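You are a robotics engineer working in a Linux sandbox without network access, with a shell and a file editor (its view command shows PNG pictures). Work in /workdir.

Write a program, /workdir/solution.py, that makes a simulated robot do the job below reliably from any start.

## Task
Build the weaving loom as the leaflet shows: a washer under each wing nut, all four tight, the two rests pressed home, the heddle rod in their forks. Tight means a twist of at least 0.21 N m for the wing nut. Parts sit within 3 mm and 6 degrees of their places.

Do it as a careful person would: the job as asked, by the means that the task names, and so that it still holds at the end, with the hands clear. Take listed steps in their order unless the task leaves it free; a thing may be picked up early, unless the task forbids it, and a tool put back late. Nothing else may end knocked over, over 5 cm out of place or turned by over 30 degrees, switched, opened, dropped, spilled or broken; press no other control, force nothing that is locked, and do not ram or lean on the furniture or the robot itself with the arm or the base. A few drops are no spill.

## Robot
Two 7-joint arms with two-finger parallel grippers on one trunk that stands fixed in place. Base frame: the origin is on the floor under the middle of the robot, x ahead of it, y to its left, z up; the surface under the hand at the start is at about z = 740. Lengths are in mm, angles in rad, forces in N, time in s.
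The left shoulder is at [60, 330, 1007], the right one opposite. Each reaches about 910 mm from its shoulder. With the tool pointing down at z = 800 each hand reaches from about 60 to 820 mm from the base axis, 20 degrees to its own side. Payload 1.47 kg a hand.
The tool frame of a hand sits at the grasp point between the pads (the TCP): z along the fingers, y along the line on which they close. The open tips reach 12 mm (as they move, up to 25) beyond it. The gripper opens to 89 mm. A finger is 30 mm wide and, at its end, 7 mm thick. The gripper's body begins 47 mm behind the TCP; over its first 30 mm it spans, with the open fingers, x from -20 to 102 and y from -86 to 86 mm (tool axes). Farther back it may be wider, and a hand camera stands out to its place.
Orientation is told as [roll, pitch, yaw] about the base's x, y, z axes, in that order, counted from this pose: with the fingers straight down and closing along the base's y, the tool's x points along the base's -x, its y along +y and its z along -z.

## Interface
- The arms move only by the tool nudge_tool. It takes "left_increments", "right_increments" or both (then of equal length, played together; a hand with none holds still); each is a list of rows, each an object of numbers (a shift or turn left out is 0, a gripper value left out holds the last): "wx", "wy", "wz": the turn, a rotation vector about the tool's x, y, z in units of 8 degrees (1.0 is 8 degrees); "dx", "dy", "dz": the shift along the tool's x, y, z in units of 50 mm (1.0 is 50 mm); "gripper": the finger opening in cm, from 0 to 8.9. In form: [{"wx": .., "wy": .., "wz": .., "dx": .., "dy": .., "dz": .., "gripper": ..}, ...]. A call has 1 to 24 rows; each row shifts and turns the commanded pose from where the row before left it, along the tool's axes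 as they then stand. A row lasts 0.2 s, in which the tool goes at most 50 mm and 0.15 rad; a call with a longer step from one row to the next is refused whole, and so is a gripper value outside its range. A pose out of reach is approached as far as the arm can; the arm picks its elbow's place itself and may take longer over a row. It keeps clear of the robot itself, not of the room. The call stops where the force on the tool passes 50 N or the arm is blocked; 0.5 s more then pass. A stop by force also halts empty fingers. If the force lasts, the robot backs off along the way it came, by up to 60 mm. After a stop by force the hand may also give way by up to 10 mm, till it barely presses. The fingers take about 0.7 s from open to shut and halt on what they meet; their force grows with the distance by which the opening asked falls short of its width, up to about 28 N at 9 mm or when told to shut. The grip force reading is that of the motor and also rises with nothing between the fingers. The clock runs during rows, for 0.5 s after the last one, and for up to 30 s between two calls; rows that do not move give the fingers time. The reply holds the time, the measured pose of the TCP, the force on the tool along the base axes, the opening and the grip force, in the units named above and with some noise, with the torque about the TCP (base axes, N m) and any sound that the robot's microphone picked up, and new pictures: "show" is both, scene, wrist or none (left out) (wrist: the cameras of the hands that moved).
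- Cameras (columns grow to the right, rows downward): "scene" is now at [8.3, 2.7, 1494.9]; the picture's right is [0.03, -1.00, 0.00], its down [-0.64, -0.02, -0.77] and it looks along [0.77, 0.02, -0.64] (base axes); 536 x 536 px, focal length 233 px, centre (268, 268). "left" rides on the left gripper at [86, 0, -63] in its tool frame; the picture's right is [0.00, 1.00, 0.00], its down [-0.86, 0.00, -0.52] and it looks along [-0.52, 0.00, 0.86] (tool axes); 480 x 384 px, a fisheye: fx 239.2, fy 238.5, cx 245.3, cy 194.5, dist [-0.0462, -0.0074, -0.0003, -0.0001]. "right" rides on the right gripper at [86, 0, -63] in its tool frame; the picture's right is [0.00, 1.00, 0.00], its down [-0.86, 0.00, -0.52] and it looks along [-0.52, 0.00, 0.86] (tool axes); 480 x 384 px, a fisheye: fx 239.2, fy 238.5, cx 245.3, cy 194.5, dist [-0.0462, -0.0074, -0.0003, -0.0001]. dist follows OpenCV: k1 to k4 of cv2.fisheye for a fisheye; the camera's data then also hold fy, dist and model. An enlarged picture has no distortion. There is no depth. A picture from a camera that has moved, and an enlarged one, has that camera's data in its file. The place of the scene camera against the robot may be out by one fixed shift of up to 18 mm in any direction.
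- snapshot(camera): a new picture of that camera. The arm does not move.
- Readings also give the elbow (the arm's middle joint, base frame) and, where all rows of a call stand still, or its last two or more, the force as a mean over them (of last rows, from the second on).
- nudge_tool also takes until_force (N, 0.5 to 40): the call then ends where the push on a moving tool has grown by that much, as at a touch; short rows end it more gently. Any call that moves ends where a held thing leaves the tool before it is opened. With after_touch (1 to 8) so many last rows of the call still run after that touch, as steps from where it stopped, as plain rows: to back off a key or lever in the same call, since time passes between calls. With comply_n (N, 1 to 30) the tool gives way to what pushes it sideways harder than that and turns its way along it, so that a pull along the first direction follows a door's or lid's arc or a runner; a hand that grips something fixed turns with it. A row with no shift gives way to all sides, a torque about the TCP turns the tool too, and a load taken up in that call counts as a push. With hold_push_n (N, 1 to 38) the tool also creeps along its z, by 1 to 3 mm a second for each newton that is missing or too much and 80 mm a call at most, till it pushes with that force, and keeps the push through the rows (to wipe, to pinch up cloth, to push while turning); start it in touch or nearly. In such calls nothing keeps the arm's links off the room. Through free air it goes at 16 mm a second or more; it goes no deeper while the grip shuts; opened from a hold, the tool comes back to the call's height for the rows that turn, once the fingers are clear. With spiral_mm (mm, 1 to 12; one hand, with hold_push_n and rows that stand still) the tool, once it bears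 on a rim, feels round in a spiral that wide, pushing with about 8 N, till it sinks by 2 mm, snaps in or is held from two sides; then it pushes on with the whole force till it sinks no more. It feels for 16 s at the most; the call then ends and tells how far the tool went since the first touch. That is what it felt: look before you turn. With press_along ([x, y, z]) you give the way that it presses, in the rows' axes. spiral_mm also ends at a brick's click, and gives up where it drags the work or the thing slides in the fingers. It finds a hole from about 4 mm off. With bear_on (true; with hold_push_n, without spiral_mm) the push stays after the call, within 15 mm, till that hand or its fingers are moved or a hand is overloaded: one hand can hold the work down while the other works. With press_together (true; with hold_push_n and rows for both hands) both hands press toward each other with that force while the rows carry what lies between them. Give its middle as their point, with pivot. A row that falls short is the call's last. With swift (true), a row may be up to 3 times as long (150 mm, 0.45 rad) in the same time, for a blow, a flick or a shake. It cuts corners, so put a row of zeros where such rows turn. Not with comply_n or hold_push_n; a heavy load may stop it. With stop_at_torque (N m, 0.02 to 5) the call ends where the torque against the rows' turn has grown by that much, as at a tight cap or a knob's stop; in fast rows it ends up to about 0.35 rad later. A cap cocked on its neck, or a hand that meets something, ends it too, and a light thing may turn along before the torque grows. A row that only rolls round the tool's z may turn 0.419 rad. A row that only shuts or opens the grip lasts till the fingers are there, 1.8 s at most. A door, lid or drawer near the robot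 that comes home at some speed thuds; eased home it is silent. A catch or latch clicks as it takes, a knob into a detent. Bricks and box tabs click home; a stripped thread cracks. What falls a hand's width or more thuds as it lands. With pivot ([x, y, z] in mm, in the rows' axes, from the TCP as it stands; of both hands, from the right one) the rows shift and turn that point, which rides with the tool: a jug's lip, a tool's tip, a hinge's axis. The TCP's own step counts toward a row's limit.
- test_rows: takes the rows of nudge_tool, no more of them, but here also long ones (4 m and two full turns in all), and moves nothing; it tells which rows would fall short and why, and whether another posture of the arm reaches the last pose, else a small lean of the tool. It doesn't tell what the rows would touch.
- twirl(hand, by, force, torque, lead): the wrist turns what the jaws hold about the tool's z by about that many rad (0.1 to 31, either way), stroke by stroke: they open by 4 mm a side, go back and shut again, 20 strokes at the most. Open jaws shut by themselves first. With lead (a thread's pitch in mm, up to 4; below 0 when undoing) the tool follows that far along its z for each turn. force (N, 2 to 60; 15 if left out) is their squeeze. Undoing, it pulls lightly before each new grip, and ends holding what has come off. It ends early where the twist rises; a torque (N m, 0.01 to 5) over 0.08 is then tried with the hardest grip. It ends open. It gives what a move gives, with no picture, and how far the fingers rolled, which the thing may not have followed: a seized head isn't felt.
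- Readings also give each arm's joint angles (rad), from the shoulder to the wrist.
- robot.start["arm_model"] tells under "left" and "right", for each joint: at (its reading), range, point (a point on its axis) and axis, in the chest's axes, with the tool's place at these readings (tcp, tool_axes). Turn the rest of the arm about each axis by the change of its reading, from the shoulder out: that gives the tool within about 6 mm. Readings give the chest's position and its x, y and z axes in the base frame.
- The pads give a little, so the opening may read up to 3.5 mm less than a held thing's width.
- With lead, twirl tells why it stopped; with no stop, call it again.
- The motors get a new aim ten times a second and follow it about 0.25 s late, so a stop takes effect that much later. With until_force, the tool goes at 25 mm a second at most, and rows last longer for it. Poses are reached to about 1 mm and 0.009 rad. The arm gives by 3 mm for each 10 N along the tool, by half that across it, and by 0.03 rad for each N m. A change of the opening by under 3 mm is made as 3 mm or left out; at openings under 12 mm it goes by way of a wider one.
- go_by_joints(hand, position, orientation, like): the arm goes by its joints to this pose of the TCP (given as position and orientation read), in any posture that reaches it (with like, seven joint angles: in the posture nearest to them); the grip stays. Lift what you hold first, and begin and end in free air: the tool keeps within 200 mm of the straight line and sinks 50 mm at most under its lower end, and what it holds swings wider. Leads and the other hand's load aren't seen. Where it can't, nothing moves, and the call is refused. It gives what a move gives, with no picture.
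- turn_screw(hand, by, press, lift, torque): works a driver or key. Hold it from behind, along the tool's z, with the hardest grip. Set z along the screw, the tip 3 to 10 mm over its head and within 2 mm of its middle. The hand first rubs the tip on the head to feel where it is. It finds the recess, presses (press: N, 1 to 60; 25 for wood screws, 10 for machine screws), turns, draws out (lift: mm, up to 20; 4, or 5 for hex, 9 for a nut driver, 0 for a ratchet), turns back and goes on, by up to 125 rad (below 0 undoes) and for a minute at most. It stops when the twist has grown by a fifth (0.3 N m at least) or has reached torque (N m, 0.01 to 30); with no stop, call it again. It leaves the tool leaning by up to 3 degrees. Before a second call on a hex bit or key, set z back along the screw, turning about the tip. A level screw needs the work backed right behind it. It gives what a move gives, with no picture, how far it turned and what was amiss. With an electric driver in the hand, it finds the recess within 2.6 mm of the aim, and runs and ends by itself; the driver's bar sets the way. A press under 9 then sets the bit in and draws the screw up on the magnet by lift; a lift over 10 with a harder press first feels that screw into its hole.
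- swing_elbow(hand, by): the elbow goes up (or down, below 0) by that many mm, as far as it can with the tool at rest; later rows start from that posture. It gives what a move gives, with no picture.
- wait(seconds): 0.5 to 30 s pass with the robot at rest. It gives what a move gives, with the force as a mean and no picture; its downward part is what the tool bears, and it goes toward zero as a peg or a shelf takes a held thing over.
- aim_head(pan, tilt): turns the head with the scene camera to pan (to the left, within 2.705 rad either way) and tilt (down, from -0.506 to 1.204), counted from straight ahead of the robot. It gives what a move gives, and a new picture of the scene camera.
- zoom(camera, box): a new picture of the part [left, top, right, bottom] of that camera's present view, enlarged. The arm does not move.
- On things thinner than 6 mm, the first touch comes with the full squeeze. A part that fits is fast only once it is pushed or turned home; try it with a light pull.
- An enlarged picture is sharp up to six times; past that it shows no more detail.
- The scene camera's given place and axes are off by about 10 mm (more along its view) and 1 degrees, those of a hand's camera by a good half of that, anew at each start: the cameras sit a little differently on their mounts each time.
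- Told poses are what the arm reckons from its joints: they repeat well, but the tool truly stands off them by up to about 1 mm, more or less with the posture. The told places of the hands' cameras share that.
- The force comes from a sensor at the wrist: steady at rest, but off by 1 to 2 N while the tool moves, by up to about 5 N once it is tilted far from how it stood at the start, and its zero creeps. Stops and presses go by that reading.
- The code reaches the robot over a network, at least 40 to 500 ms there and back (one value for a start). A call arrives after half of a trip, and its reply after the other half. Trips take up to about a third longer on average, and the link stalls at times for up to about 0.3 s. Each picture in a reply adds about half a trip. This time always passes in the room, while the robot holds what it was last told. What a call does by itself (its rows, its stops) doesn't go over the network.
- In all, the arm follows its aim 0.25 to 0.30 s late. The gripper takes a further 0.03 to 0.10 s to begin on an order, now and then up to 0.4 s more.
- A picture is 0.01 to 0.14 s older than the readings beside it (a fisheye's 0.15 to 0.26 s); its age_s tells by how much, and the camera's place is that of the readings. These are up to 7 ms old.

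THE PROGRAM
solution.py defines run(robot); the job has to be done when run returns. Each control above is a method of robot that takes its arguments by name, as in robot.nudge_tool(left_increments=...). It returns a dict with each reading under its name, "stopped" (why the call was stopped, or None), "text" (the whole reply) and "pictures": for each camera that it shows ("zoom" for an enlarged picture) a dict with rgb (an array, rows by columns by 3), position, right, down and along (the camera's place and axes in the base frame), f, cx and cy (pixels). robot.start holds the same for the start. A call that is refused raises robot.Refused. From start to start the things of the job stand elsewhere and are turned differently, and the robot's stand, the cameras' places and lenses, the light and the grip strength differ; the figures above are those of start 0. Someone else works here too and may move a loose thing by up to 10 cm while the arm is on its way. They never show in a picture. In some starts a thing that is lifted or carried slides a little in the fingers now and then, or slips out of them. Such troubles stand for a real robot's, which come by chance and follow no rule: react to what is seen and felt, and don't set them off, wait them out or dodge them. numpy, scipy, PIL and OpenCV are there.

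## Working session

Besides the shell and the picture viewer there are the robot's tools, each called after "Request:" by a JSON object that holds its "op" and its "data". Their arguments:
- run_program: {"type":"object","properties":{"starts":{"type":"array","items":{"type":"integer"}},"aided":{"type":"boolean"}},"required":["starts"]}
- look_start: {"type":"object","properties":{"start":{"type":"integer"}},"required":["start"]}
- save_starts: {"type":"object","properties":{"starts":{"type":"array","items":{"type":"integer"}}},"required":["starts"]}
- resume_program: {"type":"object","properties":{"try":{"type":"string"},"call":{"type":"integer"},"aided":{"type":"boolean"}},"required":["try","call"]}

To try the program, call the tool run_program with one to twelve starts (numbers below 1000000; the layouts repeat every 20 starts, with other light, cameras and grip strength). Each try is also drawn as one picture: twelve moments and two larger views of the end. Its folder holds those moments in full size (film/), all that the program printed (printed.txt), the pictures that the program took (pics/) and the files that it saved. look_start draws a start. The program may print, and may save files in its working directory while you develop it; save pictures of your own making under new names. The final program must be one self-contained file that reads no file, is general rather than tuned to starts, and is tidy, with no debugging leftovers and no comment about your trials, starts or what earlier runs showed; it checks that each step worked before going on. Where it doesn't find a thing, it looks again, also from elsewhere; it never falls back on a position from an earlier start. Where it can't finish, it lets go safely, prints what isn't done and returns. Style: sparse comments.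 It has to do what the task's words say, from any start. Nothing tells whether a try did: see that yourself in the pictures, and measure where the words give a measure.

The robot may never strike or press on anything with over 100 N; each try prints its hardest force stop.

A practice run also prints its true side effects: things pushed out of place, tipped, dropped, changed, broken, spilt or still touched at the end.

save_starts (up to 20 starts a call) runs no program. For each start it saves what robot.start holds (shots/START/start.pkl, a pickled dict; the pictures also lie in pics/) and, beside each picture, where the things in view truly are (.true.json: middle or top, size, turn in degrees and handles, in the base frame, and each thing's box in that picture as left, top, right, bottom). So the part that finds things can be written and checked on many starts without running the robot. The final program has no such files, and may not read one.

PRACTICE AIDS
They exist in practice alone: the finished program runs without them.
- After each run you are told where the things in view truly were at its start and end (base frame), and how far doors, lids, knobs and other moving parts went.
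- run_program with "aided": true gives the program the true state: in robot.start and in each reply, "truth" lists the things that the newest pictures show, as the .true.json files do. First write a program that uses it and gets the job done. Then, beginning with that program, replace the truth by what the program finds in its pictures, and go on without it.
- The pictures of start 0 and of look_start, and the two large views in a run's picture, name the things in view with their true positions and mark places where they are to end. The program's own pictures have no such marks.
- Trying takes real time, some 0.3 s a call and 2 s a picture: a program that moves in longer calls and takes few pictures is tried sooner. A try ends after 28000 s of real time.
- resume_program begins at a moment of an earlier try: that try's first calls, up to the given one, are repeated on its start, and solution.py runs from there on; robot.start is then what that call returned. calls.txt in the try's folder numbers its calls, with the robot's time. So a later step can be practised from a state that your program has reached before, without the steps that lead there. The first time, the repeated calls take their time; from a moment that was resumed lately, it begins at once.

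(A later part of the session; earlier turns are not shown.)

```bash
cd /workdir && cat bench.py
```

```text
from see import *


def levelled(thing):
    """Its pose, with the axes that are nearly level made so."""
    R = thing.T[:3, :3]
    for k in (0, 1):
        if abs(R[2, k]) < 0.045:
            R = turn(np.cross(R[:, k], unit(R[:, k] * [1, 1, 0]))) @ R
    return frame(R, thing.middle - R @ thing.kind.middle)


def nearer_way(T, like):
    return min((T, T @ HALF), key=lambda option: angle_of(option[:3, :3].T @ like[:3, :3]))


def bluer_than_table(view, P, table):
    uv = view.project(table)
    warmth = view.hues(uv)[view.inside(uv) & (sample(view.smooth, uv).mean(-1) > 40)].sum(-1)
    return np.clip((np.percentile(warmth, 65) - 0.18 - view.hues(view.project(P)).sum(-1)) / 0.1, -1, 1)


class Bench:
    """The board and the things on the table, as they were last seen."""

    def __init__(self, views):
        P = grid(np.arange(250, 1000, 6.0), np.arange(-650, 800, 6.0), BOARD_Z)
        level = top_view(views, P, lambda view, Q: bluer_than_table(view, Q, P))
        score, place, yaw = best_bar(level, P, 360, 880, np.radians(np.arange(-12, 13, 2)), rim=120)
        if score < 0.2:
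            raise Trouble('the board is not in sight')
        self.holders = Thing(holders, frame(rz(yaw), place), built=True)
        self.things = [self.holders]

    @property
    def board(self):
        return self.holders.T

    @property
    def wall(self):
        """Where the things that stand behind the board begin."""
        return self.board[0, 3] + 183

    def cast(self, views):
        """The board's hues in these views."""
        P = apply(self.board, grid(np.linspace(-160, 160, 30), np.linspace(-420, 420, 70), 0).reshape(-1, 3))
        hues = np.vstack([view.hues(view.project(P))[view.sees(P)] + view.cast for view in views])
        return np.median(hues[hues.sum(1) < np.percentile(hues.sum(1), 75)], 0)

    def all(self, kind, built=None):
        return [t for t in self.things if t.kind is kind and built in (None, t.built)]

    def near(self, point, distance, skip=()):
        return [t for t in self.things if t not in skip and t.gap(point)[0] < distance]

    def ground(self, P, margin=0.0):
        """The height of the board, the table or, beyond the table's left edge, the floor."""
        xy = apply(inv(self.board), P)[..., :2]
        on_board = (np.abs(xy) < [180 + margin, 440 + margin]).all(-1)
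        return np.where(on_board, BOARD_Z, np.where(xy[..., 1] < TABLE_LEFT + margin, TABLE_Z, 0))

    def solid(self, P, skip=()):
        return (self.ground(P) > P[:, 2]) | np.any([t.gap(P) < 0 for t in self.things if t not in skip], 0)

    def bearer(self, thing):
        """What a washer lies on; the holders stand for the board and the table."""
        return next(iter(self.near(thing.middle - 2.5 * UP, 0, [thing])), self.holders)

    def measure_edges(self, view, thing):
        """Fits what the washer lies on to this view of it."""
        under, clear = self.bearer(thing), view.behind(self.near(thing.middle, 120, [self.holders]))
        if under is not self.holders:
            under.T = self.fit([view], under, [1, 1, 0, 0, 0, 0], 2)[0]
        elif thing.middle[2] > BOARD_Z - 3:
            under.T = refine([clear], BOARD, self.board, [1, 1, 0, 0, 0, 0], 2)[0]

    def height_over_support(self, thing, skip):
        P = thing.points
        height = (P[:, 2] - self.ground(P, -0.8)).min()
        in_hole = np.linalg.norm((P[:, None] - apply(self.board, HOLDER_HOLES))[..., :2], axis=2).min(1) < 5.5
        for other in self.near(thing.middle, thing.kind.radius, [thing, *skip]):
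            Q = P[~in_hole] if other is self.holders else P
            if other.gap(Q).min() < 3:
                height = min([height] + [h for h in np.arange(-6, 3.1, 0.5) if other.gap(Q - h * UP).min() < -0.7][:1])
        return height

    def fit(self, views, thing, spread, reach, skip=(), axes=None, **how):
        """The thing's pose after a fit to the edges in these views, and the share of its edges that were met."""
        others = self.near(thing.middle, thing.kind.radius + 50, [thing, *skip])
        views = [v.behind(others) for v in views if v.inside(v.project(thing.points[::20])).any()]
        centred = frame(axes, thing.middle)

        def moved(x):
            return centred @ nudged(np.eye(4), x) @ inv(centred) @ thing.T

        x, met = fit(lambda x: [(v, thing.kind.shape, moved(x)) for v in views], spread, reach, **how)
        return moved(x), met

    def held_pose(self, views, thing, pinched):
        """The pose of a thing between the fingers, where it may have slid or turned, and how sure that is."""
        axes, long = views[0].tool[:3, :3], thing.kind.radius > 60
        spread = [0.7, 0.7, 0.5, 1, 1, 1] if pinched else [2, 1, 2] + ([2, 4, 2] if long else [10, 12, 10])
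        far, step = (9, 4) if long else (2.5, 2 if pinched else 4)
        starts = [(0, 0, 2, 0.6), (0, 0, 2, 0), (1.3, 0, 1, 0), (-1.3, 0, 1, 0), (0, 0, 2 * far, 0.6), (0, 0, 2 * far, 0)]
        starts += [(x * far, z * far / 2, far, 0) for x, z in ((1, 0), (-1, 0), (0, 1), (0, -1))]
        best = thing.T, 0.0
        for x, z, reach, tinted in starts:
            trial = Thing(thing.kind, shifted(thing.T, axes @ [x, 0, z]))
            wide = np.array(spread) * (3 if reach > far else 1)
            trial.T = self.fit(views, trial, wide, reach, [thing], axes, step=step, rounds=8, tinted=tinted)[0]
            T, met = self.fit(views, trial, spread, 1.2, [thing], axes, tinted=0)
            best = (T, met) if met > best[1] + 0.05 else best
            if best[1] > 0.8:
                return best
        if thing.kind in (nut, rest) and not pinched:
            trial = self.best_pose(views, thing.kind, thing.middle, [thing], held=True)[0]
            T, met = self.fit(views, trial, spread, 1.2, [thing], axes, tinted=0)
            best = (nearer_way(T, thing.T), met) if met > best[1] + 0.05 else best
        overlap = agreement(views[0], Thing(thing.kind, best[0]), []) if thing.kind in (nut, rest) else 0
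        return best[0], max(best[1], np.sqrt(best[1] * overlap))

    def close_pose(self, views, thing):
        """The pose of a bar or a washer that lies near where it was, and the share of its edges that were met."""
        flat = [0, 0, 0] if thing.kind is washer else [3, 3, 3] if thing.kind is not rod else [0, 0, 3]
        shifts = [np.zeros(3)] + [r * rz(k * np.pi / 3) @ X for r in (2.5, 5) for k in range(6) if thing.kind is washer]
        best = thing.T, 0.0
        for shift in shifts:
            trial = Thing(thing.kind, shifted(thing.T, shift))
            trial.T = self.fit(views, trial, [5, 5, 1.5] + flat, 6 if thing.kind.radius > 60 else 2, [thing])[0]
            trial.T, met = self.fit(views, trial, [2, 2, 1.2] + flat, 1.5, [thing], tinted=0.6)
            afloat = trial.T, met - 0.15
            trial.T = levelled(trial)
            self.set_down(trial, views[0], 4, [thing])
            found = self.fit(views, trial, [2, 2, 0.7, 0.2, 0.2, flat[2]], 1.5, [thing], tinted=0.6)
            best = max(best, found, afloat, key=lambda f: f[1])
            if best[1] > 0.75:
                break
        return best

    def set_down(self, thing, view, limit, skip=()):
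        """Slides the thing along the line of sight until it bears on what is under it."""
        sight = unit(thing.middle - view.T[:3, 3])
        height = self.height_over_support(thing, skip)
        if abs(height) < limit and sight[2] < -0.4:
            thing.T = frame(p=-sight * height / sight[2]) @ thing.T
            return 0.0
        return height

    def best_pose(self, views, kind, middle, skip=(), slack=8.0, guesses=(), held=False):
        """The small part of that kind near the point, in whichever way it lies, and how sure that is."""
        known = self.near(middle, 90, skip)

        def score(thing, spread, reach, **how):
            thing.T, met = self.fit(views, thing, spread, reach, skip, **how)
            return met * np.mean([agreement(view, thing, known) for view in views])

        found = []
        for view in views:
            for T in match(view, kind, middle, known, slack):
                thing = Thing(kind, T)
                if not held:
                    self.set_down(thing, view, kind.radius, skip)
                found.append(thing)
        found += [Thing(kind, T) for T in guesses]
        found.sort(key=lambda thing: -score(thing, [3, 3, 3, 20, 20, 20], 0.09 * kind.radius, step=6, rounds=5))
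        ranked = []
        turned_over = [Thing(kind, t.T @ frame(turn(np.pi * X), REST_H * UP)) for t in found[:2] if kind is rest and t.T[2, 2] < -0.9]
        for thing in found[:3] + turned_over:
            sure = score(thing, [4, 4, 4, 10, 10, 10], 1.2)
            if not held:
                thing.T = levelled(thing)
                off = self.set_down(thing, views[0], 5 if len(views) == 1 else 2, skip)
                sure *= 0.7 if off else 1
            ranked.append((thing, sure))
        return max(ranked, key=lambda f: f[1])

    def search(self, views, kind, count, corner, extent):
        """Looks in that stretch of the table for so many more things of the kind, and adds those that it finds."""
        cell = 3.0 if kind.radius > 60 else 1.5
        height = {rail: 17, beam: 14, rod: 11}.get(kind, 7)
        P = grid(*(np.arange(c, c + e, cell) for c, e in zip(corner, extent)), BOARD_Z + height)
        finder = self.find_bars if kind.radius > 60 else self.find_washers if kind is washer else self.find_small
        found = []
        for thing in finder(views, kind, P) if count else ():
            if all(np.linalg.norm(t.middle - thing.middle) > 8 for t in self.all(kind)):
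                self.things.append(thing)
                found.append(thing)
            if len(found) == count:
                break
        return found

    def colour_map(self, views, kind, P):
        return top_view(views, P, lambda view, P: evidence(view, kind, P, self.things))

    def find_bars(self, views, kind, P):
        level = self.colour_map(views, kind, P)
        length = 170 if kind is rod else kind.size[0]
        for _ in range(5):
            score, place, yaw = best_bar(level, P, length, kind.size[1], np.radians(np.arange(0, 180, 4)))
            if score < 0.35:
                return
            thing = Thing(kind, frame(rz(yaw), [*place[:2], self.ground(place) - kind.shape.V[:, 2].min()]))
            thing.T, _ = self.fit(views, thing, [8, 8, 1, 0.5, 0.5, 5], 8, step=8)
            thing.T, met = self.fit(views, thing, [4, 4, 3, 3, 3, 2], 3, step=8)
            if met > 0.4:
                self.set_down(thing, self.views_of(views, thing.middle)[0], 6)
                yield thing
            level[thing.gap(P * [1, 1, 0] + thing.middle * UP).reshape(level.shape) < 6] = 0

    def views_of(self, views, point):
        """The best view of the point, and one from elsewhere if that is nearly as good."""
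        def worth(view):
            rim = np.abs(2 * view.project(point) / view.size - 1).max() + 70 * view.scale(point) / view.size[0]
            return view.sees(point[None])[0] * view.scale(point) * min(1, 2 - rim) ** 4 * unit(view.T[:3, 3] - point)[2]

        best, *others = sorted(views, key=worth, reverse=True)
        return [best] + [v for v in others if worth(v) > 0.3 * worth(best) and np.linalg.norm(v.T[:3, 3] - best.T[:3, 3]) > 40][:1]

    def find_small(self, views, kind, P):
        level = self.colour_map(views, kind, P).clip(0)
        disc = cv2.getStructuringElement(cv2.MORPH_ELLIPSE, (int(1.05 * kind.radius) | 1,) * 2).astype(np.float32)
        doubtful = []
        for _ in range(kind.count + 4):
            share = cv2.filter2D(level, -1, disc / disc.sum())
            if share.max() < 0.1:
                break
            place = P[np.unravel_index(share.argmax(), share.shape)]
            best = self.views_of(views, place)
            view = best[0]
            thing, sure = self.best_pose(best, kind, place, slack=0.4 * kind.radius)
            if sure < 0.35:
                raised = view.on_plane(view.project(place), place[2] + 0.8 * kind.radius)
                thing, sure = max((thing, sure), self.best_pose(best, kind, raised, slack=0.4 * kind.radius), key=lambda f: f[1])
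            if sure > 0.35:
                level[covered(view, [(kind.shape, thing.T)], view.project(P), int(4 * view.scale(place)))] = 0
                yield thing
            else:
                level[np.linalg.norm(P - place, axis=-1) < 0.8 * kind.radius] = 0
                doubtful.append((sure, thing))
        for sure, thing in sorted(doubtful, key=lambda f: -f[0]):
            if sure > 0.1:
                yield thing

    def find_washers(self, views, kind, P):
        peaks = []
        for view in views:
            corners = view.on_plane(box((0, view.size[0]), (0, view.size[1]), (0,))[:, :2], P[0, 0, 2])
            low, high = np.maximum(corners.min(0), P[0, 0]), np.minimum(corners.max(0), P[-1, -1])
            if (high - low)[:2].min() > 30:
                Q = grid(np.arange(low[0], high[0], 0.8), np.arange(low[1], high[1], 0.8), P[0, 0, 2])
                score = ring_map(view, Q)
                tops = (score == cv2.dilate(score, np.ones((15, 15), np.uint8))) & (score > 0.6)
                peaks += [(s, p, view) for s, p in zip(score[tops], Q[tops])]
        for _, place, view in sorted(peaks, key=lambda f: -f[0])[:30]:
            sight = np.array([view.on_plane(view.project(place), z + WASHER_H) for z in np.arange(BOARD_Z + 45, place[2] - 1, -0.5)])
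            blocked = self.solid(sight - WASHER_H * UP, self.all(washer) + self.all(nut))
            thing = Thing(kind, frame(self.board[:3, :3], sight[blocked.argmax()] - UP if blocked.any() else place))
            self.set_down(thing, view, 20)
            if all(np.linalg.norm((t.middle - thing.middle)[:2]) > 9 for t in self.all(washer)):
                thing.T, met = self.fit([view], thing, [3, 3, 0.3, 0, 0, 0], 2, step=2)
                if met > 0.6:
                    yield thing
```

```bash
cd /workdir && cat plan.py
```

```text
from hand import *
from collections import Counter, namedtuple
from itertools import islice, product

PAD_HALF, PAD_INSET = 14.5, 1.4
INSIDE_EDGE, INSIDE_CORNER = 1.3, 3.2
Carry = namedtuple('Carry', 'cost thing hand grip tool opening grasp goal release')


def both(*values):
    return (0.0,) + tuple(s * v for v in values for s in (1, -1))


def either_way(T):
    return [(0.0, T), (0.0, T @ HALF)]


def frames(R, places):
    T = np.tile(frame(R), (len(places), 1, 1))
    T[:, :3, 3] = places
    return T


def distance(boxes, P):
    """The least distance, along an axis, of these points from these boxes."""
    return min([np.maximum(b[:, 0] - P, P - b[:, 1]).max(1).min() for b in boxes]) if len(P) else np.inf


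class Grip:
    """A way to hold a kind: the pads close along axis on an anchor, which lies one of these margins inside them."""

    def __init__(self, axis, width, anchors, margins, pitches=(0.0,), rolls=(0.0,), floor=1.5, cost=0.0, slack=14, aside=None):
        self.axis, self.width, self.floor, self.slack = axis, width, floor, slack
        self.anchors = np.array(anchors, float)
        self.turns = [(turn([0, p, 0]), turn([r, 0, 0]), cost + 1.6 * abs(p) + 8 * abs(r)) for p, r in product(pitches, rolls)]
        seats = np.array([(x, m) for m in margins for x in aside or both(7.0, PAD_HALF - m)])
        self.seats = np.c_[seats[:, 0], np.zeros(len(seats)), tip_depth(width) - PAD_INSET - seats[:, 1]]
        self.seat_costs = 2 * (1 - seats[:, 1] / margins[0]) ** 2 + 0.6 * (seats[:, 0] / 12) ** 4
        tips = np.vstack([p[p[:, 2] > 0] for p in finger_parts(width)[:2]])
        tips = np.vstack([tips[np.abs(tips[:, 1]) > width / 2 + 3], box(range(-9, 10, 3), both(width / 2 + 4)[1:], [tip_depth(width)]),
                          box((-PAD_HALF, PAD_HALF), both(width / 2 + 1.7)[1:], [tip_depth(width) - 2.5])])
        body = np.vstack([box(*b) for b in hand_boxes(width + slack)[:4]])
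        self.lows = np.vstack([tips, body])
        self.heights = np.r_[np.full(len(tips), floor), np.full(len(body), 5.0)]

    def poses(self, T):
        """Costs, tool poses, and those poses square to the thing, as it sits once the pads have closed."""
        anchors = apply(T, self.anchors)[:, None]
        costs = (np.linalg.norm(self.anchors - self.anchors[0], axis=1)[:, None] / 40 + self.seat_costs).ravel()
        for sign, (pitch, roll, cost) in product((1, -1), self.turns):
            y = sign * T[:3, :3] @ self.axis
            z = unit(y[2] * y - UP)
            square = np.stack([np.cross(y, z), y, z], 1) @ pitch
            if abs(y[2]) < 0.7 and abs((square @ roll)[2, 1]) < 0.6:
                yield (costs + cost,) + tuple(frames(R, (anchors - self.seats @ R.T).reshape(-1, 3)) for R in (square @ roll, square))


def bar_grip(width, height, margins):
    return Grip(Y, width, [(x, 0, height) for x in both(25, 50, 70)], margins, both(0.15, 0.3, 0.45), both(0.1, 0.2, 0.3))


LEANS = both(0.15, 0.3, 0.45, 0.6, 0.75, 0.9, 1.05, 1.17)
NUT_WINGS = Grip(Y, 2.5, [(0, 0, 14.5)], [3.8])
NUT_ENDS = Grip(UP, nut.size[2], [nut.middle], [5, 3.5, 2.5], both(0.2), both(0.15, 0.3, 0.45), floor=0.3)
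OVER_EDGE = Grip(Y, 16, [(0, 0, 0.8)], [3.0], aside=(21.0,), slack=16)
GRIPS = {
    rail: [bar_grip(32, 10, [5.5, 3, 1])],
    beam: [bar_grip(30, 8, [4.5, 2, 0.5])],
    rod: [bar_grip(22, 0, [6.5, 4.5, 3])],
    washer: [Grip(Y, 18.06, [(0, 0, 0.8)], [3.0, 2.3], both(0.12, 0.25, 0.38, 0.5))],
    nut: [Grip(X, 31.8, [(0, 0, NUT_TIP)], [4, 3, 2.5, 2.1, 1.7], LEANS, both(0.1, 0.2), floor=-0.2, slack=9)],
    rest: [Grip(X, 40, [(0, 0, z) for z in (24, 16, 31)], [7, 5, 4, 3], LEANS, both(0.15), floor=0.8),
           Grip(Y, 16, [(0, 0, 17)], [7, 4], LEANS, cost=0.3),
           Grip(UP, 50, [(0, 0, 13)], [5, 3], both(0.2), cost=3.0)],
}
LYING = {nut: turn([np.radians(116), 0, 0]), rest: turn([np.pi / 2, 0, 0])}


class Planner:
    def __init__(self, bench, hands):
        self.bench, self.hands = bench, hands
        self.failed = []

    def clear_of_room(self, grip, tools):
        clear = (tools[:, 2, 2] < -0.22) & ((tools[:, 2, :3] @ grip.lows.T - grip.heights).min(1) + tools[:, 2, 3] >= TABLE_Z - 9 * (grip is OVER_EDGE))
        P = grip.lows @ tools[clear, :3, :3].transpose(0, 2, 1) + tools[clear, None, :3, 3]
        clear[clear] = ((P[..., 2] - self.bench.ground(P, 1.5) >= grip.heights) & (P[..., 0] < self.bench.wall)).all(1)
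        return clear

    def crowding(self, grip, tool, own, others):
        """A cost for how little room the hand has there, and the opening that suits it; None if it has no room."""
        back = inv(tool)
        own, others = apply(back, own), apply(back, others)
        others = others[(np.abs(others - [35, 0, -50]) < [80, 90, 110]).all(1)]
        for slack, cost in ((grip.slack, 0.0), (8, 0.3), (5.5, 1.0)):
            boxes = hand_boxes(grip.width + slack)
            fingers = boxes[[5, 6, 8, 9]]
            fingers[0, 1, 0], fingers[2, 1, 1] = grip.width / 2, -grip.width / 2
            fingers[[0, 2], 2, 1] = tip_depth(grip.width)
            near = min(distance(fingers, others), distance(boxes[[0, 1, 2, 3, 4, 7, 10]], np.vstack([own, others])) - 3)
            if near > (3.0 if slack > 6 else 0.8):
                return cost + 0.3 * max(3 - near, 0), grip.width + slack
        return None

    def strain(self, hand, tool, load=None):
        """A cost for how hard the pose is on the arm; None if it is out of reach or the arm would touch something."""
        cramped = tool[0, 3] < 315 and tool[2, 2] < -0.85
        q = hand.arm.posture(tool, -40 * cramped) if hand.arm.slack(tool) > 7 else None
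        if q is None:
            return None
        centres, radii = hand.arm.balls(q)
        centres += tool[:3, 3] - hand.arm.forward(q)[0][:3, 3]
        room = min((centres[:, 2] - radii - self.bench.ground(centres, 40)).min(), (self.bench.wall - centres[:, 0] - radii).min())
        low = centres[:, 2] - radii < SWING_Z
        if low.any():
            room = min([room] + [(t.gap(centres[low]) - radii[low]).min() for t in self.bench.things if t is not load]
                       + [(600 + centres[low, 1] - self.bench.board[1, 3] - radii[low]).min()])
        if room < 12:
            return None
        tried = sum(h is hand and angle_of(T[:3, :3].T @ tool[:3, :3]) < 0.2 and np.linalg.norm((T - tool)[:3, 3]) < 15 for h, T in self.failed)
        return (max(25 - hand.arm.slack(tool), 0) / 25 + max(abs(q[6]) - 2.4, 0) + max(30 - room, 0) / 30
                + 1.5 * ramp(-q[5], 0.4, 0.8) + 0.05 * np.abs(q - LIKED).sum() + 1.2 * tried + cramped)

    def surroundings(self, thing, place):
        rim = apply(self.bench.board, RIM) if self.bench.ground(place) < BOARD_Z else np.zeros((1, 3))
        return np.vstack([t.points for t in self.bench.near(place, 260, [thing])] + [rim])

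    def carries(self, thing, T, goals, grips, hands=None, limit=np.inf):
        """The cheapest way to take the thing at T and bring it to one of the (cost, pose) goals with one grip."""
        picks = []
        for grip in grips if goals else ():
            for costs, tools, squares in grip.poses(T):
                picks += [(costs[k], grip, tools[k], squares[k]) for k in np.flatnonzero(self.clear_of_room(grip, tools))]
        points = thing.kind.points[::3]
        others = self.surroundings(thing, T[:3, 3])
        goal_costs, poses = np.array([g[0] for g in goals]), np.array([g[1] for g in goals])
        around, best = {}, None
        for cost, grip, tool, square in sorted(picks, key=lambda p: p[0]):
            if cost + goal_costs.min() >= limit - 0.5:
                break
            ends = poses @ inv(T) @ square
            end_costs = goal_costs + 0.5 * np.arccos(np.clip(-ends[:, 2, 2], -1, 1))
            ks = np.flatnonzero(self.clear_of_room(grip, ends) & (cost + end_costs < limit))
            room = self.crowding(grip, tool, apply(T, points), others) if len(ks) else None
            for hand in (hands or self.hands) if room else ():
                near = ks[hand.arm.slack(ends[ks]) > 7]
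                strain = self.strain(hand, tool) if len(near) else None
                if strain is None:
                    continue
                there = inv(hand.aim) @ tool
                so_far = cost + room[0] + strain + 0.5 * (angle_of(there[:3, :3]) > 0.3 or np.linalg.norm(there[:3, 3]) > 120)
                for k in near[np.argsort(end_costs[near])]:
                    if so_far + end_costs[k] >= limit - 0.2:
                        break
                    strain = self.strain(hand, ends[k], thing)
                    if strain is not None and so_far + end_costs[k] + strain < limit:
                        if k not in around:
                            around[k] = self.surroundings(thing, poses[k][:3, 3])
                        release = self.crowding(grip, ends[k], apply(poses[k], points), around[k])
                        total = so_far + end_costs[k] + strain + release[0] if release else np.inf
                        if total < limit:
                            best, limit = Carry(total, thing, hand, grip, tool, room[1], inv(square) @ T, poses[k], release[1]), total
        return best

    def laid(self, kind, R, place):
        """The pose with these axes that has the middle over the place and the lowest point on the ground."""
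        T = frame(R, np.r_[place[:2], 0] - R @ kind.middle)
        return lifted(T, self.bench.ground(place) - apply(T, kind.shape.V)[:, 2].min())

    def free_places(self, count, thing=None):
        """Bare places on the table before the board, the handiest first."""
        long = thing is not None and thing.kind.radius > 60
        places = apply(self.bench.board, grid([-235, -275, -315, -355], np.arange(-400, 401, 50.0), 0).reshape(-1, 3))
        reach = np.linspace(-1, 1, 15)[:, None] * Y * (thing.kind.radius if long else 30)
        others = [t for t in self.bench.things if t is not thing or not long]
        handy = [440, thing.middle[1] if long else 0]
        free = []
        for p in sorted(places, key=lambda p: np.linalg.norm(p[:2] - handy)):
            if (len(free) < count and p[0] > 310 and all(np.linalg.norm(p - other) > 70 for other in free)
                    and min(t.gap(p + reach).min() for t in others) > (45 if long else 60)):
                free.append(p)
        return free

    def resting_poses(self, thing, count):
        """Poses on bare places in which the thing lies steadily."""
        if thing.kind is washer:
            places = [apply(self.bench.board, [x, STRIP_Y, STRIP_H]) for x in np.arange(-120, 61, 30.0)]
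            return [frame(self.bench.board[:3, :3], p) for p in places
                    if np.linalg.norm(thing.middle - p) > 20 and all(t.gap(p)[0] > 18 for t in self.bench.all(washer) if t is not thing)]
        if thing.kind in LYING:
            turns = [rz(a) @ LYING[thing.kind] for a in np.arange(8) * np.pi / 4]
        else:
            turns = [rz(np.pi / 2)]
        return [self.laid(thing.kind, R, p) for p in self.free_places(count, thing) for R in turns]

    def resting_goals(self, thing):
        return [goal for T in self.resting_poses(thing, 3) for goal in either_way(T)]

    def level_goals(self):
        """Poses on a bare place in which a wing nut lies on its side."""
        return [(0.0, self.laid(nut, rz(yaw) @ turn([s * np.pi / 2, 0, 0]), p)) for p in self.free_places(2)
                for yaw in np.arange(8) * np.pi / 4 for s in (1, -1)]

    def upright_goals(self):
        """Poses on a bare place from which a wing nut that is let go comes to stand on its foot."""
        return [(2 * tilt ** 2, self.laid(nut, rz(yaw) @ turn([tilt, 0, 0]), p)) for p in self.free_places(5)
                for yaw in np.arange(12) * np.pi / 6 for tilt in both(0.3, 0.45, 0.56, 0.65, 0.72)]

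    def cheapest(self, things, goals_of, grips, limit=np.inf):
        best = None
        for thing in things:
            best = self.carries(thing, thing.T, goals_of(thing), grips, limit=best.cost if best else limit) or best
        return best

    def first_carry(self, things, goals, grips):
        """A carry of one of the things to a goal, else to a place from which one is possible; and whether it is the former."""
        def stops(thing):
            found = []
            for T in self.resting_poses(thing, 3):
                onward = self.carries(thing, T, goals, grips, limit=7) if len(found) < 12 else None
                found += [(onward.cost + 1.5, T @ way) for way in (np.eye(4), HALF)] if onward else []
            return found

        direct = self.cheapest(things, lambda thing: goals, grips, 9)
        if direct and direct.cost < 5.5:
            return direct, True
        stop = self.cheapest(things, stops, GRIPS[things[0].kind], direct.cost if direct else 14)
        return (stop, False) if stop else (direct, True)

    def has_room(self, thing, T):
        """Whether the hand could come straight down around the thing at T."""
        grip, own, others = GRIPS[thing.kind][0], apply(T, thing.kind.points[::3]), self.surroundings(thing, T[:3, 3])
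        return any(self.crowding(grip, tool, own, others) for _, tools, _ in islice(grip.poses(T), 1)
                   for tool in tools[self.clear_of_room(grip, tools)])

    def slides(self, thing):
        """Cost, direction and length of the slides that would bring the thing into the open."""
        points, others = thing.points[::3], self.bench.near(thing.middle, 110, [thing])
        on_table = self.bench.ground(thing.middle) < BOARD_Z

        def outside(P):
            return (np.abs(apply(inv(self.bench.board), P)[:, :2]) - [180, 440]).max(1)

        def gap(P):
            return min([t.gap(P).min() for t in others] + [outside(P).min() if on_table else 25, 25])

        for yaw, length in product(np.arange(16) * np.pi / 8, (20, 40, 60)):
            d = rz(yaw) @ X
            gaps, after = [gap(points + s * d) for s in np.linspace(0, length, 7)], points + length * d
            settled = outside(after).min() > 20 or not on_table and outside(after).max() < -5
            if min(gaps) > min(gaps[0], 1) - 1.5 and after[:, 0].max() < self.bench.wall - 40 and settled:
                ends = (self.laid(thing.kind, rz(a) @ thing.T[:3, :3], thing.middle + length * d) for a in both(0.5))
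                yield length / (80 if on_table else 40) + d[0] * length / 60 - gaps[-1] / 10 - 1.5 * sum(self.has_room(thing, T) for T in ends), d, length

    def push(self, things):
        """The best stroke by which the shut fingers push a thing: its cost, thing, hand, first touch, direction and length."""
        boxes, sole, best = hand_boxes(0), box((-16, 16), (-7, 7), (0,)), None
        slides = [(*slide, thing) for thing in things for slide in self.slides(thing)]
        for (cost, d, length, thing), quarter, aside in product(sorted(slides, key=lambda s: s[0]), range(4), both(5, 10)):
            cost += abs(aside) / (20, 10)[quarter % 2 == 0] + 0.3 * (quarter % 2 == 0)
            if best and cost > best[0] - 0.3:
                continue
            R, points = pointing(np.arctan2(d[1], d[0]) + quarter * np.pi / 2), thing.points[::3]
            line = thing.middle + aside * np.cross(UP, d) + np.arange(-70, length + 1, 2.0)[:, None] * d
            floor = self.bench.ground((line[15:, None] + sole @ R.T).reshape(-1, 3), 2).max()
            tools = frames(R, line * [1, 1, 0] + (floor + 0.8 + tip_depth(0)) * UP)
            gaps = np.array([distance(boxes, apply(inv(T), points)) for T in tools[:36]])
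            k = (gaps < 0).argmax()
            touch = shifted(tools[k - 1], gaps[k - 1] * d)
            for strain, hand in self.strokes(thing, shifted(touch, -5 * d), d, length + 5, floor + 0.5) if k >= 3 else ():
                if best is None or cost + strain < best[0]:
                    best = cost + strain, thing, hand, touch, d, length
        return best

    def strokes(self, thing, start, d, length, floor):
        """The strain for each hand that can go so far with shut fingers, clear of all that stands higher than the floor."""
        stroke = np.array([shifted(start, s * d) for s in np.linspace(0, length, int(abs(length) / 8) + 2)])
        hands = [hand for hand in self.hands if hand.arm.slack(stroke).min() > 7]
        others = self.surroundings(thing, thing.middle + length / 2 * d) if hands else None
        if hands and all(distance(hand_boxes(0), apply(inv(T), others[others[:, 2] > floor])) >= 2 for T in stroke):
            for hand in hands:
                strains = [self.strain(hand, T) for T in (stroke[0], stroke[-1])]
                if None not in strains:
                    yield max(strains), hand

    def on_corner(self, side):
        """The pose of a washer whose rim overhangs a near corner of the board on two sides."""
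        return self.bench.board @ frame(heading([-1, side, 0]), [INSIDE_CORNER - 180, side * (440 - INSIDE_CORNER), 0])

    def drags_to_corner(self, thing):
        """Cost, direction and length of the first drags that lead a flat washer to a near corner of the board."""
        board, here = self.bench.board, thing.middle
        for side in (1, -1):
            way = self.on_corner(side)[:2, 3] - here[:2]
            if np.linalg.norm(way) < 22:
                return [(0, unit([*way, 0]), np.linalg.norm(way))]
        others = cKDTree(np.vstack([t.points for t in self.bench.things if t is not thing])[:, :2])
        cells = grid(np.arange(-170, 171, 5.0), np.arange(-430, 431, 5.0), 24)
        tools, P = frames(pointing(0), apply(board, cells.reshape(-1, 3))), apply(board, cells)[..., :2]
        gaps, inset = others.query(P)[0], ([180, 440] - np.abs(cells[..., :2])).min(-1)
        usable = (gaps > 18) & (np.max([hand.arm.slack(tools) for hand in self.hands], 0).reshape(gaps.shape) > 12)
        toll, far = np.where(usable, 5 + 10 * (24 - gaps).clip(0) + (30 - inset).clip(0), 1e6), np.full(gaps.shape, 1e6)
        far[0, [0, -1]] = 1e6 * (gaps[0, [0, -1]] < 30)
        for _ in range(300):
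            far = np.minimum(far, cv2.erode(far, np.ones((3, 3), np.uint8)) + toll)
        now = far.flat[np.linalg.norm(P - here[:2], axis=-1).argmin()]
        room, ways = min(others.query(here[:2])[0] - 1, 19), []
        for end, left in zip(P[::4, ::4].reshape(-1, 2), far[::4, ::4].ravel()):
            length = np.linalg.norm(end - here[:2])
            if 8 < length < 220 and left < now - 8 and others.query(np.linspace(here[:2], end, 60))[0].min() > room:
                ways.append(((left + length / 4) / 60, unit([*(end - here[:2]), 0]), length))
        return sorted(ways, key=lambda way: way[0])[:40]

    def drags_to_edge(self, thing):
        """Cost, direction and length of the first drags that lead a flat washer to overhang the edge of what it lies on."""
        def free(start, d, first, last, half):
            lane = np.vstack([grid(np.arange(first, last, 4.0), np.linspace(-half, half, 7), z).reshape(-1, 3) for z in (2, 28)])
            return not self.bench.solid(start + lane @ heading(d).T, [thing]).any()

        def borne(start, d):
            return steps[self.bench.solid(start - 2.5 * UP + steps[:, None] * d, [thing]).argmin()]

        steps = np.r_[np.arange(0, 30, 0.2), np.arange(30, 1200, 3)]
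        ways = [heading(self.bench.bearer(thing).T[:3, 0]) @ rz(k * np.pi / 4) @ X for k in range(8)]
        for e, first in [(X, 0)] + list(product(ways, (25, 60, 110, 180))):
            start = thing.middle + first * e
            if first and (start[0] < 340 or 0 < borne(thing.middle, e) < first + 8 or not free(thing.middle, e, 8, first + 18, 10)):
                continue
            for d in ways[::2]:
                edge = borne(start, d)
                pinch = frame(pointing(np.arctan2(-d[1], -d[0])), start + (edge + 18) * d + 21 * UP)
                if (edge and free(start, d, 8, edge, 10 if first else 8) and free(start, d, edge - 5, edge + 40, 30)
                        and any(self.strain(hand, pinch) is not None for hand in self.hands)):
                    length = edge - INSIDE_EDGE if edge < 22 else min(edge - 12, 200)
                    yield ((first + edge) / 100 + 1, e, first) if first else (edge / 100, d, length)

    def drag(self, thing, ways):
        """The best of these drags under the shut finger tips: its hand, first pose, direction and length."""
        best, least = None, np.inf
        seats = [(0, 0), (8, 0), (-8, 0), (0, 6.5), (0, -6.5)]
        for (cost, d, length), quarter, seat in product(sorted(ways, key=lambda way: way[0]), (2, 0, 1, 3), seats):
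            cost += 0.5 * any(seat) + 0.2 * (quarter % 2)
            R = pointing(np.arctan2(d[1], d[0]) + quarter * np.pi / 2)
            tool = frame(R, thing.middle + R @ [*seat, -WASHER_H / 2 - tip_depth(0)])
            for strain, hand in self.strokes(thing, tool, d, length, thing.middle[2] + 1) if cost < least - 0.1 else ():
                if cost + strain / 4 < least:
                    best, least = (hand, tool, d, length), cost + strain / 4
        return best
```

```bash
cd /workdir && cat t_shear.py; timeout 100 python3 t_shear.py 2>&1 | tail -60; grep -n "def wring" -A42 hand.py; cat prog.py | head -80
```

```text
import re,sys,glob,numpy as np
for run in sorted(glob.glob(f'runs/{sys.argv[1]}*')):
    out=[]; step=''
    for l in open(run+'/dev.log'):
        if 'STEP' in l: step=''.join(w[0] for w in l.split()[3].split('_'))+''.join(l.split()[4:5])
        if 'TRUTH' in l:
            g=lambda n:np.array([eval(a) for a in re.findall(n+r' (\[[^\]]*\])',l)])
            R,B=g('rail'),g('beam')
            if len(R)==2 and len(B)==2:
                a=(R[0]-R[1])[:2]; b=(B[0]-B[1])[:2]; a*=np.sign(a[0]); b*=np.sign(b[1])
                out.append(f'{step}:{a@b/np.linalg.norm(b):.1f}/{np.degrees(np.arctan2(-b[0],b[1])):.1f}')
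    print(run[-3:],*out)
Traceback (most recent call last):
  File "/workdir/t_shear.py", line 2, in <module>
    for run in sorted(glob.glob(f'runs/{sys.argv[1]}*')):
                                        ~~~~~~~~^^^
IndexError: list index out of range
217:    def wring(self, push, rolls):
218-        """Presses straight down with that force while it turns by these angles, and then eases off."""
219-        give, sunk = self.give, np.zeros(3)
220-        for roll in chain((0, 0), rolls):
221-            miss = self.borne[:3] - push * UP
222-            shift = give @ miss / max(1, np.abs(miss).max() / 14)
223-            self.insist(self.move(shifted(self.aim, shift) @ frame(rz(roll)), step=4, pause=1))
224-            sunk += shift
225-        twist = self.borne[3]
226-        self.move(shifted(self.aim, -sunk) @ frame(rz(-0.06 * twist)), step=5)
227-        self.aim = self.pose
228-        return twist
229-
230-    def grip(self, opening):
231-        stopped = self.follow([self.aim], openings={0: opening})
232-        self.rested = True
233-        return stopped
234-
235-    def rest(self):
236-        if not self.rested:
237-            self.follow([self.aim])
238-            self.rested = True
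239-
240-    def above(self, T, height):
241-        """The pose so much higher, drawn in as far as the arm's reach asks."""
242-        T = lifted(T, height)
243-        while self.arm.slack(T) < 6:
244-            T = shifted(T, 2 * unit((self.arm.shoulder - T[:3, 3]) * [1, 1, 0.2]))
245-        return T
246-
247-    def outline(self):
248-        """The corners of the hand and its load, in tool axes."""
249-        corners = [box(*b) for b in hand_boxes(self.opening)]
250-        return np.vstack(corners + ([apply(self.grasp, self.load.kind.shape.V)] if self.load else []))
251-
252-    def route(self, a, b, wall, depth=3):
253-        """Postures by which the joints go from a to b in nearly straight legs, high enough and short of the wall."""
254-        outline, path, low, far = self.outline(), [], [], []
255-        for q in np.linspace(a, b, 13):
256-            T, (centres, radii) = self.arm.forward(q)[0], self.arm.balls(q)
257-            swept = apply(T, outline)
258-            path.append(T)
259-            low.append(SWING_Z - min(swept[:, 2].min(), (centres[:, 2] - radii).min()))

def on_strip(j, t): return abs(t.T[2, 3] - BOARD_Z - 8) < 3 and abs(apply(inv(j.bench.board), t.middle)[1] - STRIP_Y) < 8
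def flats(j): return [t for t in j.bench.all(washer, built=False) if not on_strip(j, t) and t.middle[2] < 900]

def drop(j, p):
    carry = j.fetch(washer, any_way(p + 8 * UP), suits=lambda t: on_strip(j, t)); hand, thing = carry.hand, carry.thing
    tool = carry.goal @ inv(hand.grasp)
    j.go(hand, hand.above(tool, 35)); j.lower(hand, tool, 3.0); j.let_go(hand, 26, 42)
    thing.T, thing.studied = frame(p=p), False; say('FLAT', p.round())
    return thing

def recover(j, step):
    for _ in range(4):
        try: return step() or 'ok'
        except Trouble as e: print(e); j.free_hands(); j.survey()
    return 'failed'

ROLLED = Grip(X, 18.06, [(0, 0, 0.8)], [2.25], rolls=(0.25, -0.25), floor=-0.7, slack=6, cost=-2, aside=(0.0,))
def rolled_out(j, t):
    global INSIDE_EDGE
    INSIDE_EDGE = 3.5
    carry = j.planner.cheapest([t], lambda t: [(c, T @ QUARTER) for c, T in j.planner.resting_goals(t)], [ROLLED])
    if not carry: return j.drag(t, j.planner.drags_to_edge(t))
    carry = j.approach(carry)
    if not carry: return
    hand = carry.hand; j.line_up(hand, carry.tool, 35, openings={0: carry.opening}); j.lower(hand, carry.tool, 3.0, 2.5); hand.grip(9)
    say('ROLLED', hand.opening)
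    if hand.opening > 14:
        j.carry = carry; hand.load, hand.grasp = t, inv(hand.pose) @ t.T; j.rise(hand, 45); j.regard(hand); j.put(carry)
    else:
        hand.grip(40); j.rise(hand, 45); t.studied = False

def to_strip(j, rolled=False):
    for _ in range(12):
        if not flats(j): return
        t = flats(j)[0]
        if not t.studied: j.find_flat(j.stand_over(t.middle, 140), t)
        if rolled: rolled_out(j, t); continue
        carry = j.planner.cheapest([t], lambda t: j.planner.resting_goals(t) + [(4 + c, lifted(T, 0)) for c, T in any_way(apply(j.bench.board, [-120, 100, 8]))], GRIPS[washer])
        if carry and abs(carry.goal[1, 3] - j.bench.board[1, 3] - 100) < 30:
            carry = j.take(carry)
            if carry:
                say('TAKEN'); h = carry.hand; j.go(h, h.above(carry.goal @ inv(h.grasp), 35)); j.lower(h, carry.goal @ inv(h.grasp), 3); j.let_go(h, 26, 42); j.bench.things.remove(t)
            continue
        j.lay_over(carry) if carry else j.edge_out(t)
    return 'ran out'

def spot(j, where, rng):
    b = j.bench
    if where == 'rail': return min((apply(t.T, [s * 60, 0, RAIL_H]) for t in b.all(rail) for s in (1, -1)), key=lambda p: p[0])
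    if where == 'beam': return apply(j.mounted(beam, 1).T, [72 * np.sign(-j.mounted(beam, 1).T[0, 0]), 0, BEAM_H])
    if where == 'between': return apply(b.board, [rng.uniform(-110, 10), apply(inv(b.board), j.site[:3, 3])[1] - 175 if j.site[1, 3] - b.board[1, 3] > 15 else -285, 0])
    if where == 'inside': return apply(j.site, [rng.uniform(-55, 55), rng.uniform(-70, 70), 0])
    xs, ys, z = dict(edge=((-160,), range(-200, 301, 50), 0), board=((-130, -90, -50), range(-140, 301, 40), 0), corner=((-150, -130), (400, 380, 350), 0),
                     right=((-120, -80, -40), (-140, -200, -290, -320), 0), table=((-230, -270), (420, 480, 520), -9))[where]
    spots = [p for x in xs for y in ys for p in [apply(b.board, [x, y, z])] if min(t.gap(p)[0] for t in b.things) > 26]
    return spots[rng.integers(len(spots))]

def build_until(j, n):
    def step():
        while j.site is None or len(j.built()) < n or next(j.undone())[0] in ('check the frame', 'square the frame'):
            words, f, *a = next(j.undone()); f(*a)
    recover(j, step)

def to_stud(j):
    def step():
        build_until(j, 4)
        fetch = j.fetch
        j.fetch = lambda kind, goals, **k: fetch(kind, goals, suits=lambda t: not flats(j) or t in flats(j)) if kind is washer else fetch(kind, goals, **k)
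        try: j.put_washer(next(c for c in range(4) if not j.mounted(washer, c)))
        finally: del j.fetch
    return recover(j, step)

PLANS = [['board', 'corner', 'corner'], ['right', 'corner', 'corner'], ['corner', 'board', 'corner'], ['right', 'board'], ['rail', 'table', 'rail'], ['table', 'rail', 'rail'],
         ['R', 'R', 'R', 'R'], ['R', 'R', 'R', 'R'], ['frame', 'inside'], ['frame', 'beam', 'inside'], ['frame', 'shear', 'inside'], ['way', 'corner'], ['frame', 'between']]

def main(robot):
    if not (START >= 940 or START == 266 or os.environ.get('W')):
        _run0(robot); return sys.stdout.write('left: ' + ', '.join(w for w, *_ in D.job.undone())[:200])
    k = 11 if START == 266 else (START - 950) % 12 if START > 0 else int(os.environ['W'])
```

```bash
cd /workdir && ls runs | sed 's/_start.*//' | uniq -c | tail -12; for r in 028 029 030 031 032 033; do echo "== $r"; timeout 60 python3 t_shear.py $r 2>&1 | cut -c1-330; done | grep -v '^[0-9][0-9][0-9]$' | tail -50
```

```text
     12 023
     12 024
     12 025
     12 026
      1 027
     12 028
     12 029
      5 030
     12 031
      1 032
     12 033
     12 034
== 028
== 029
== 030
== 031
== 032
== 033
```

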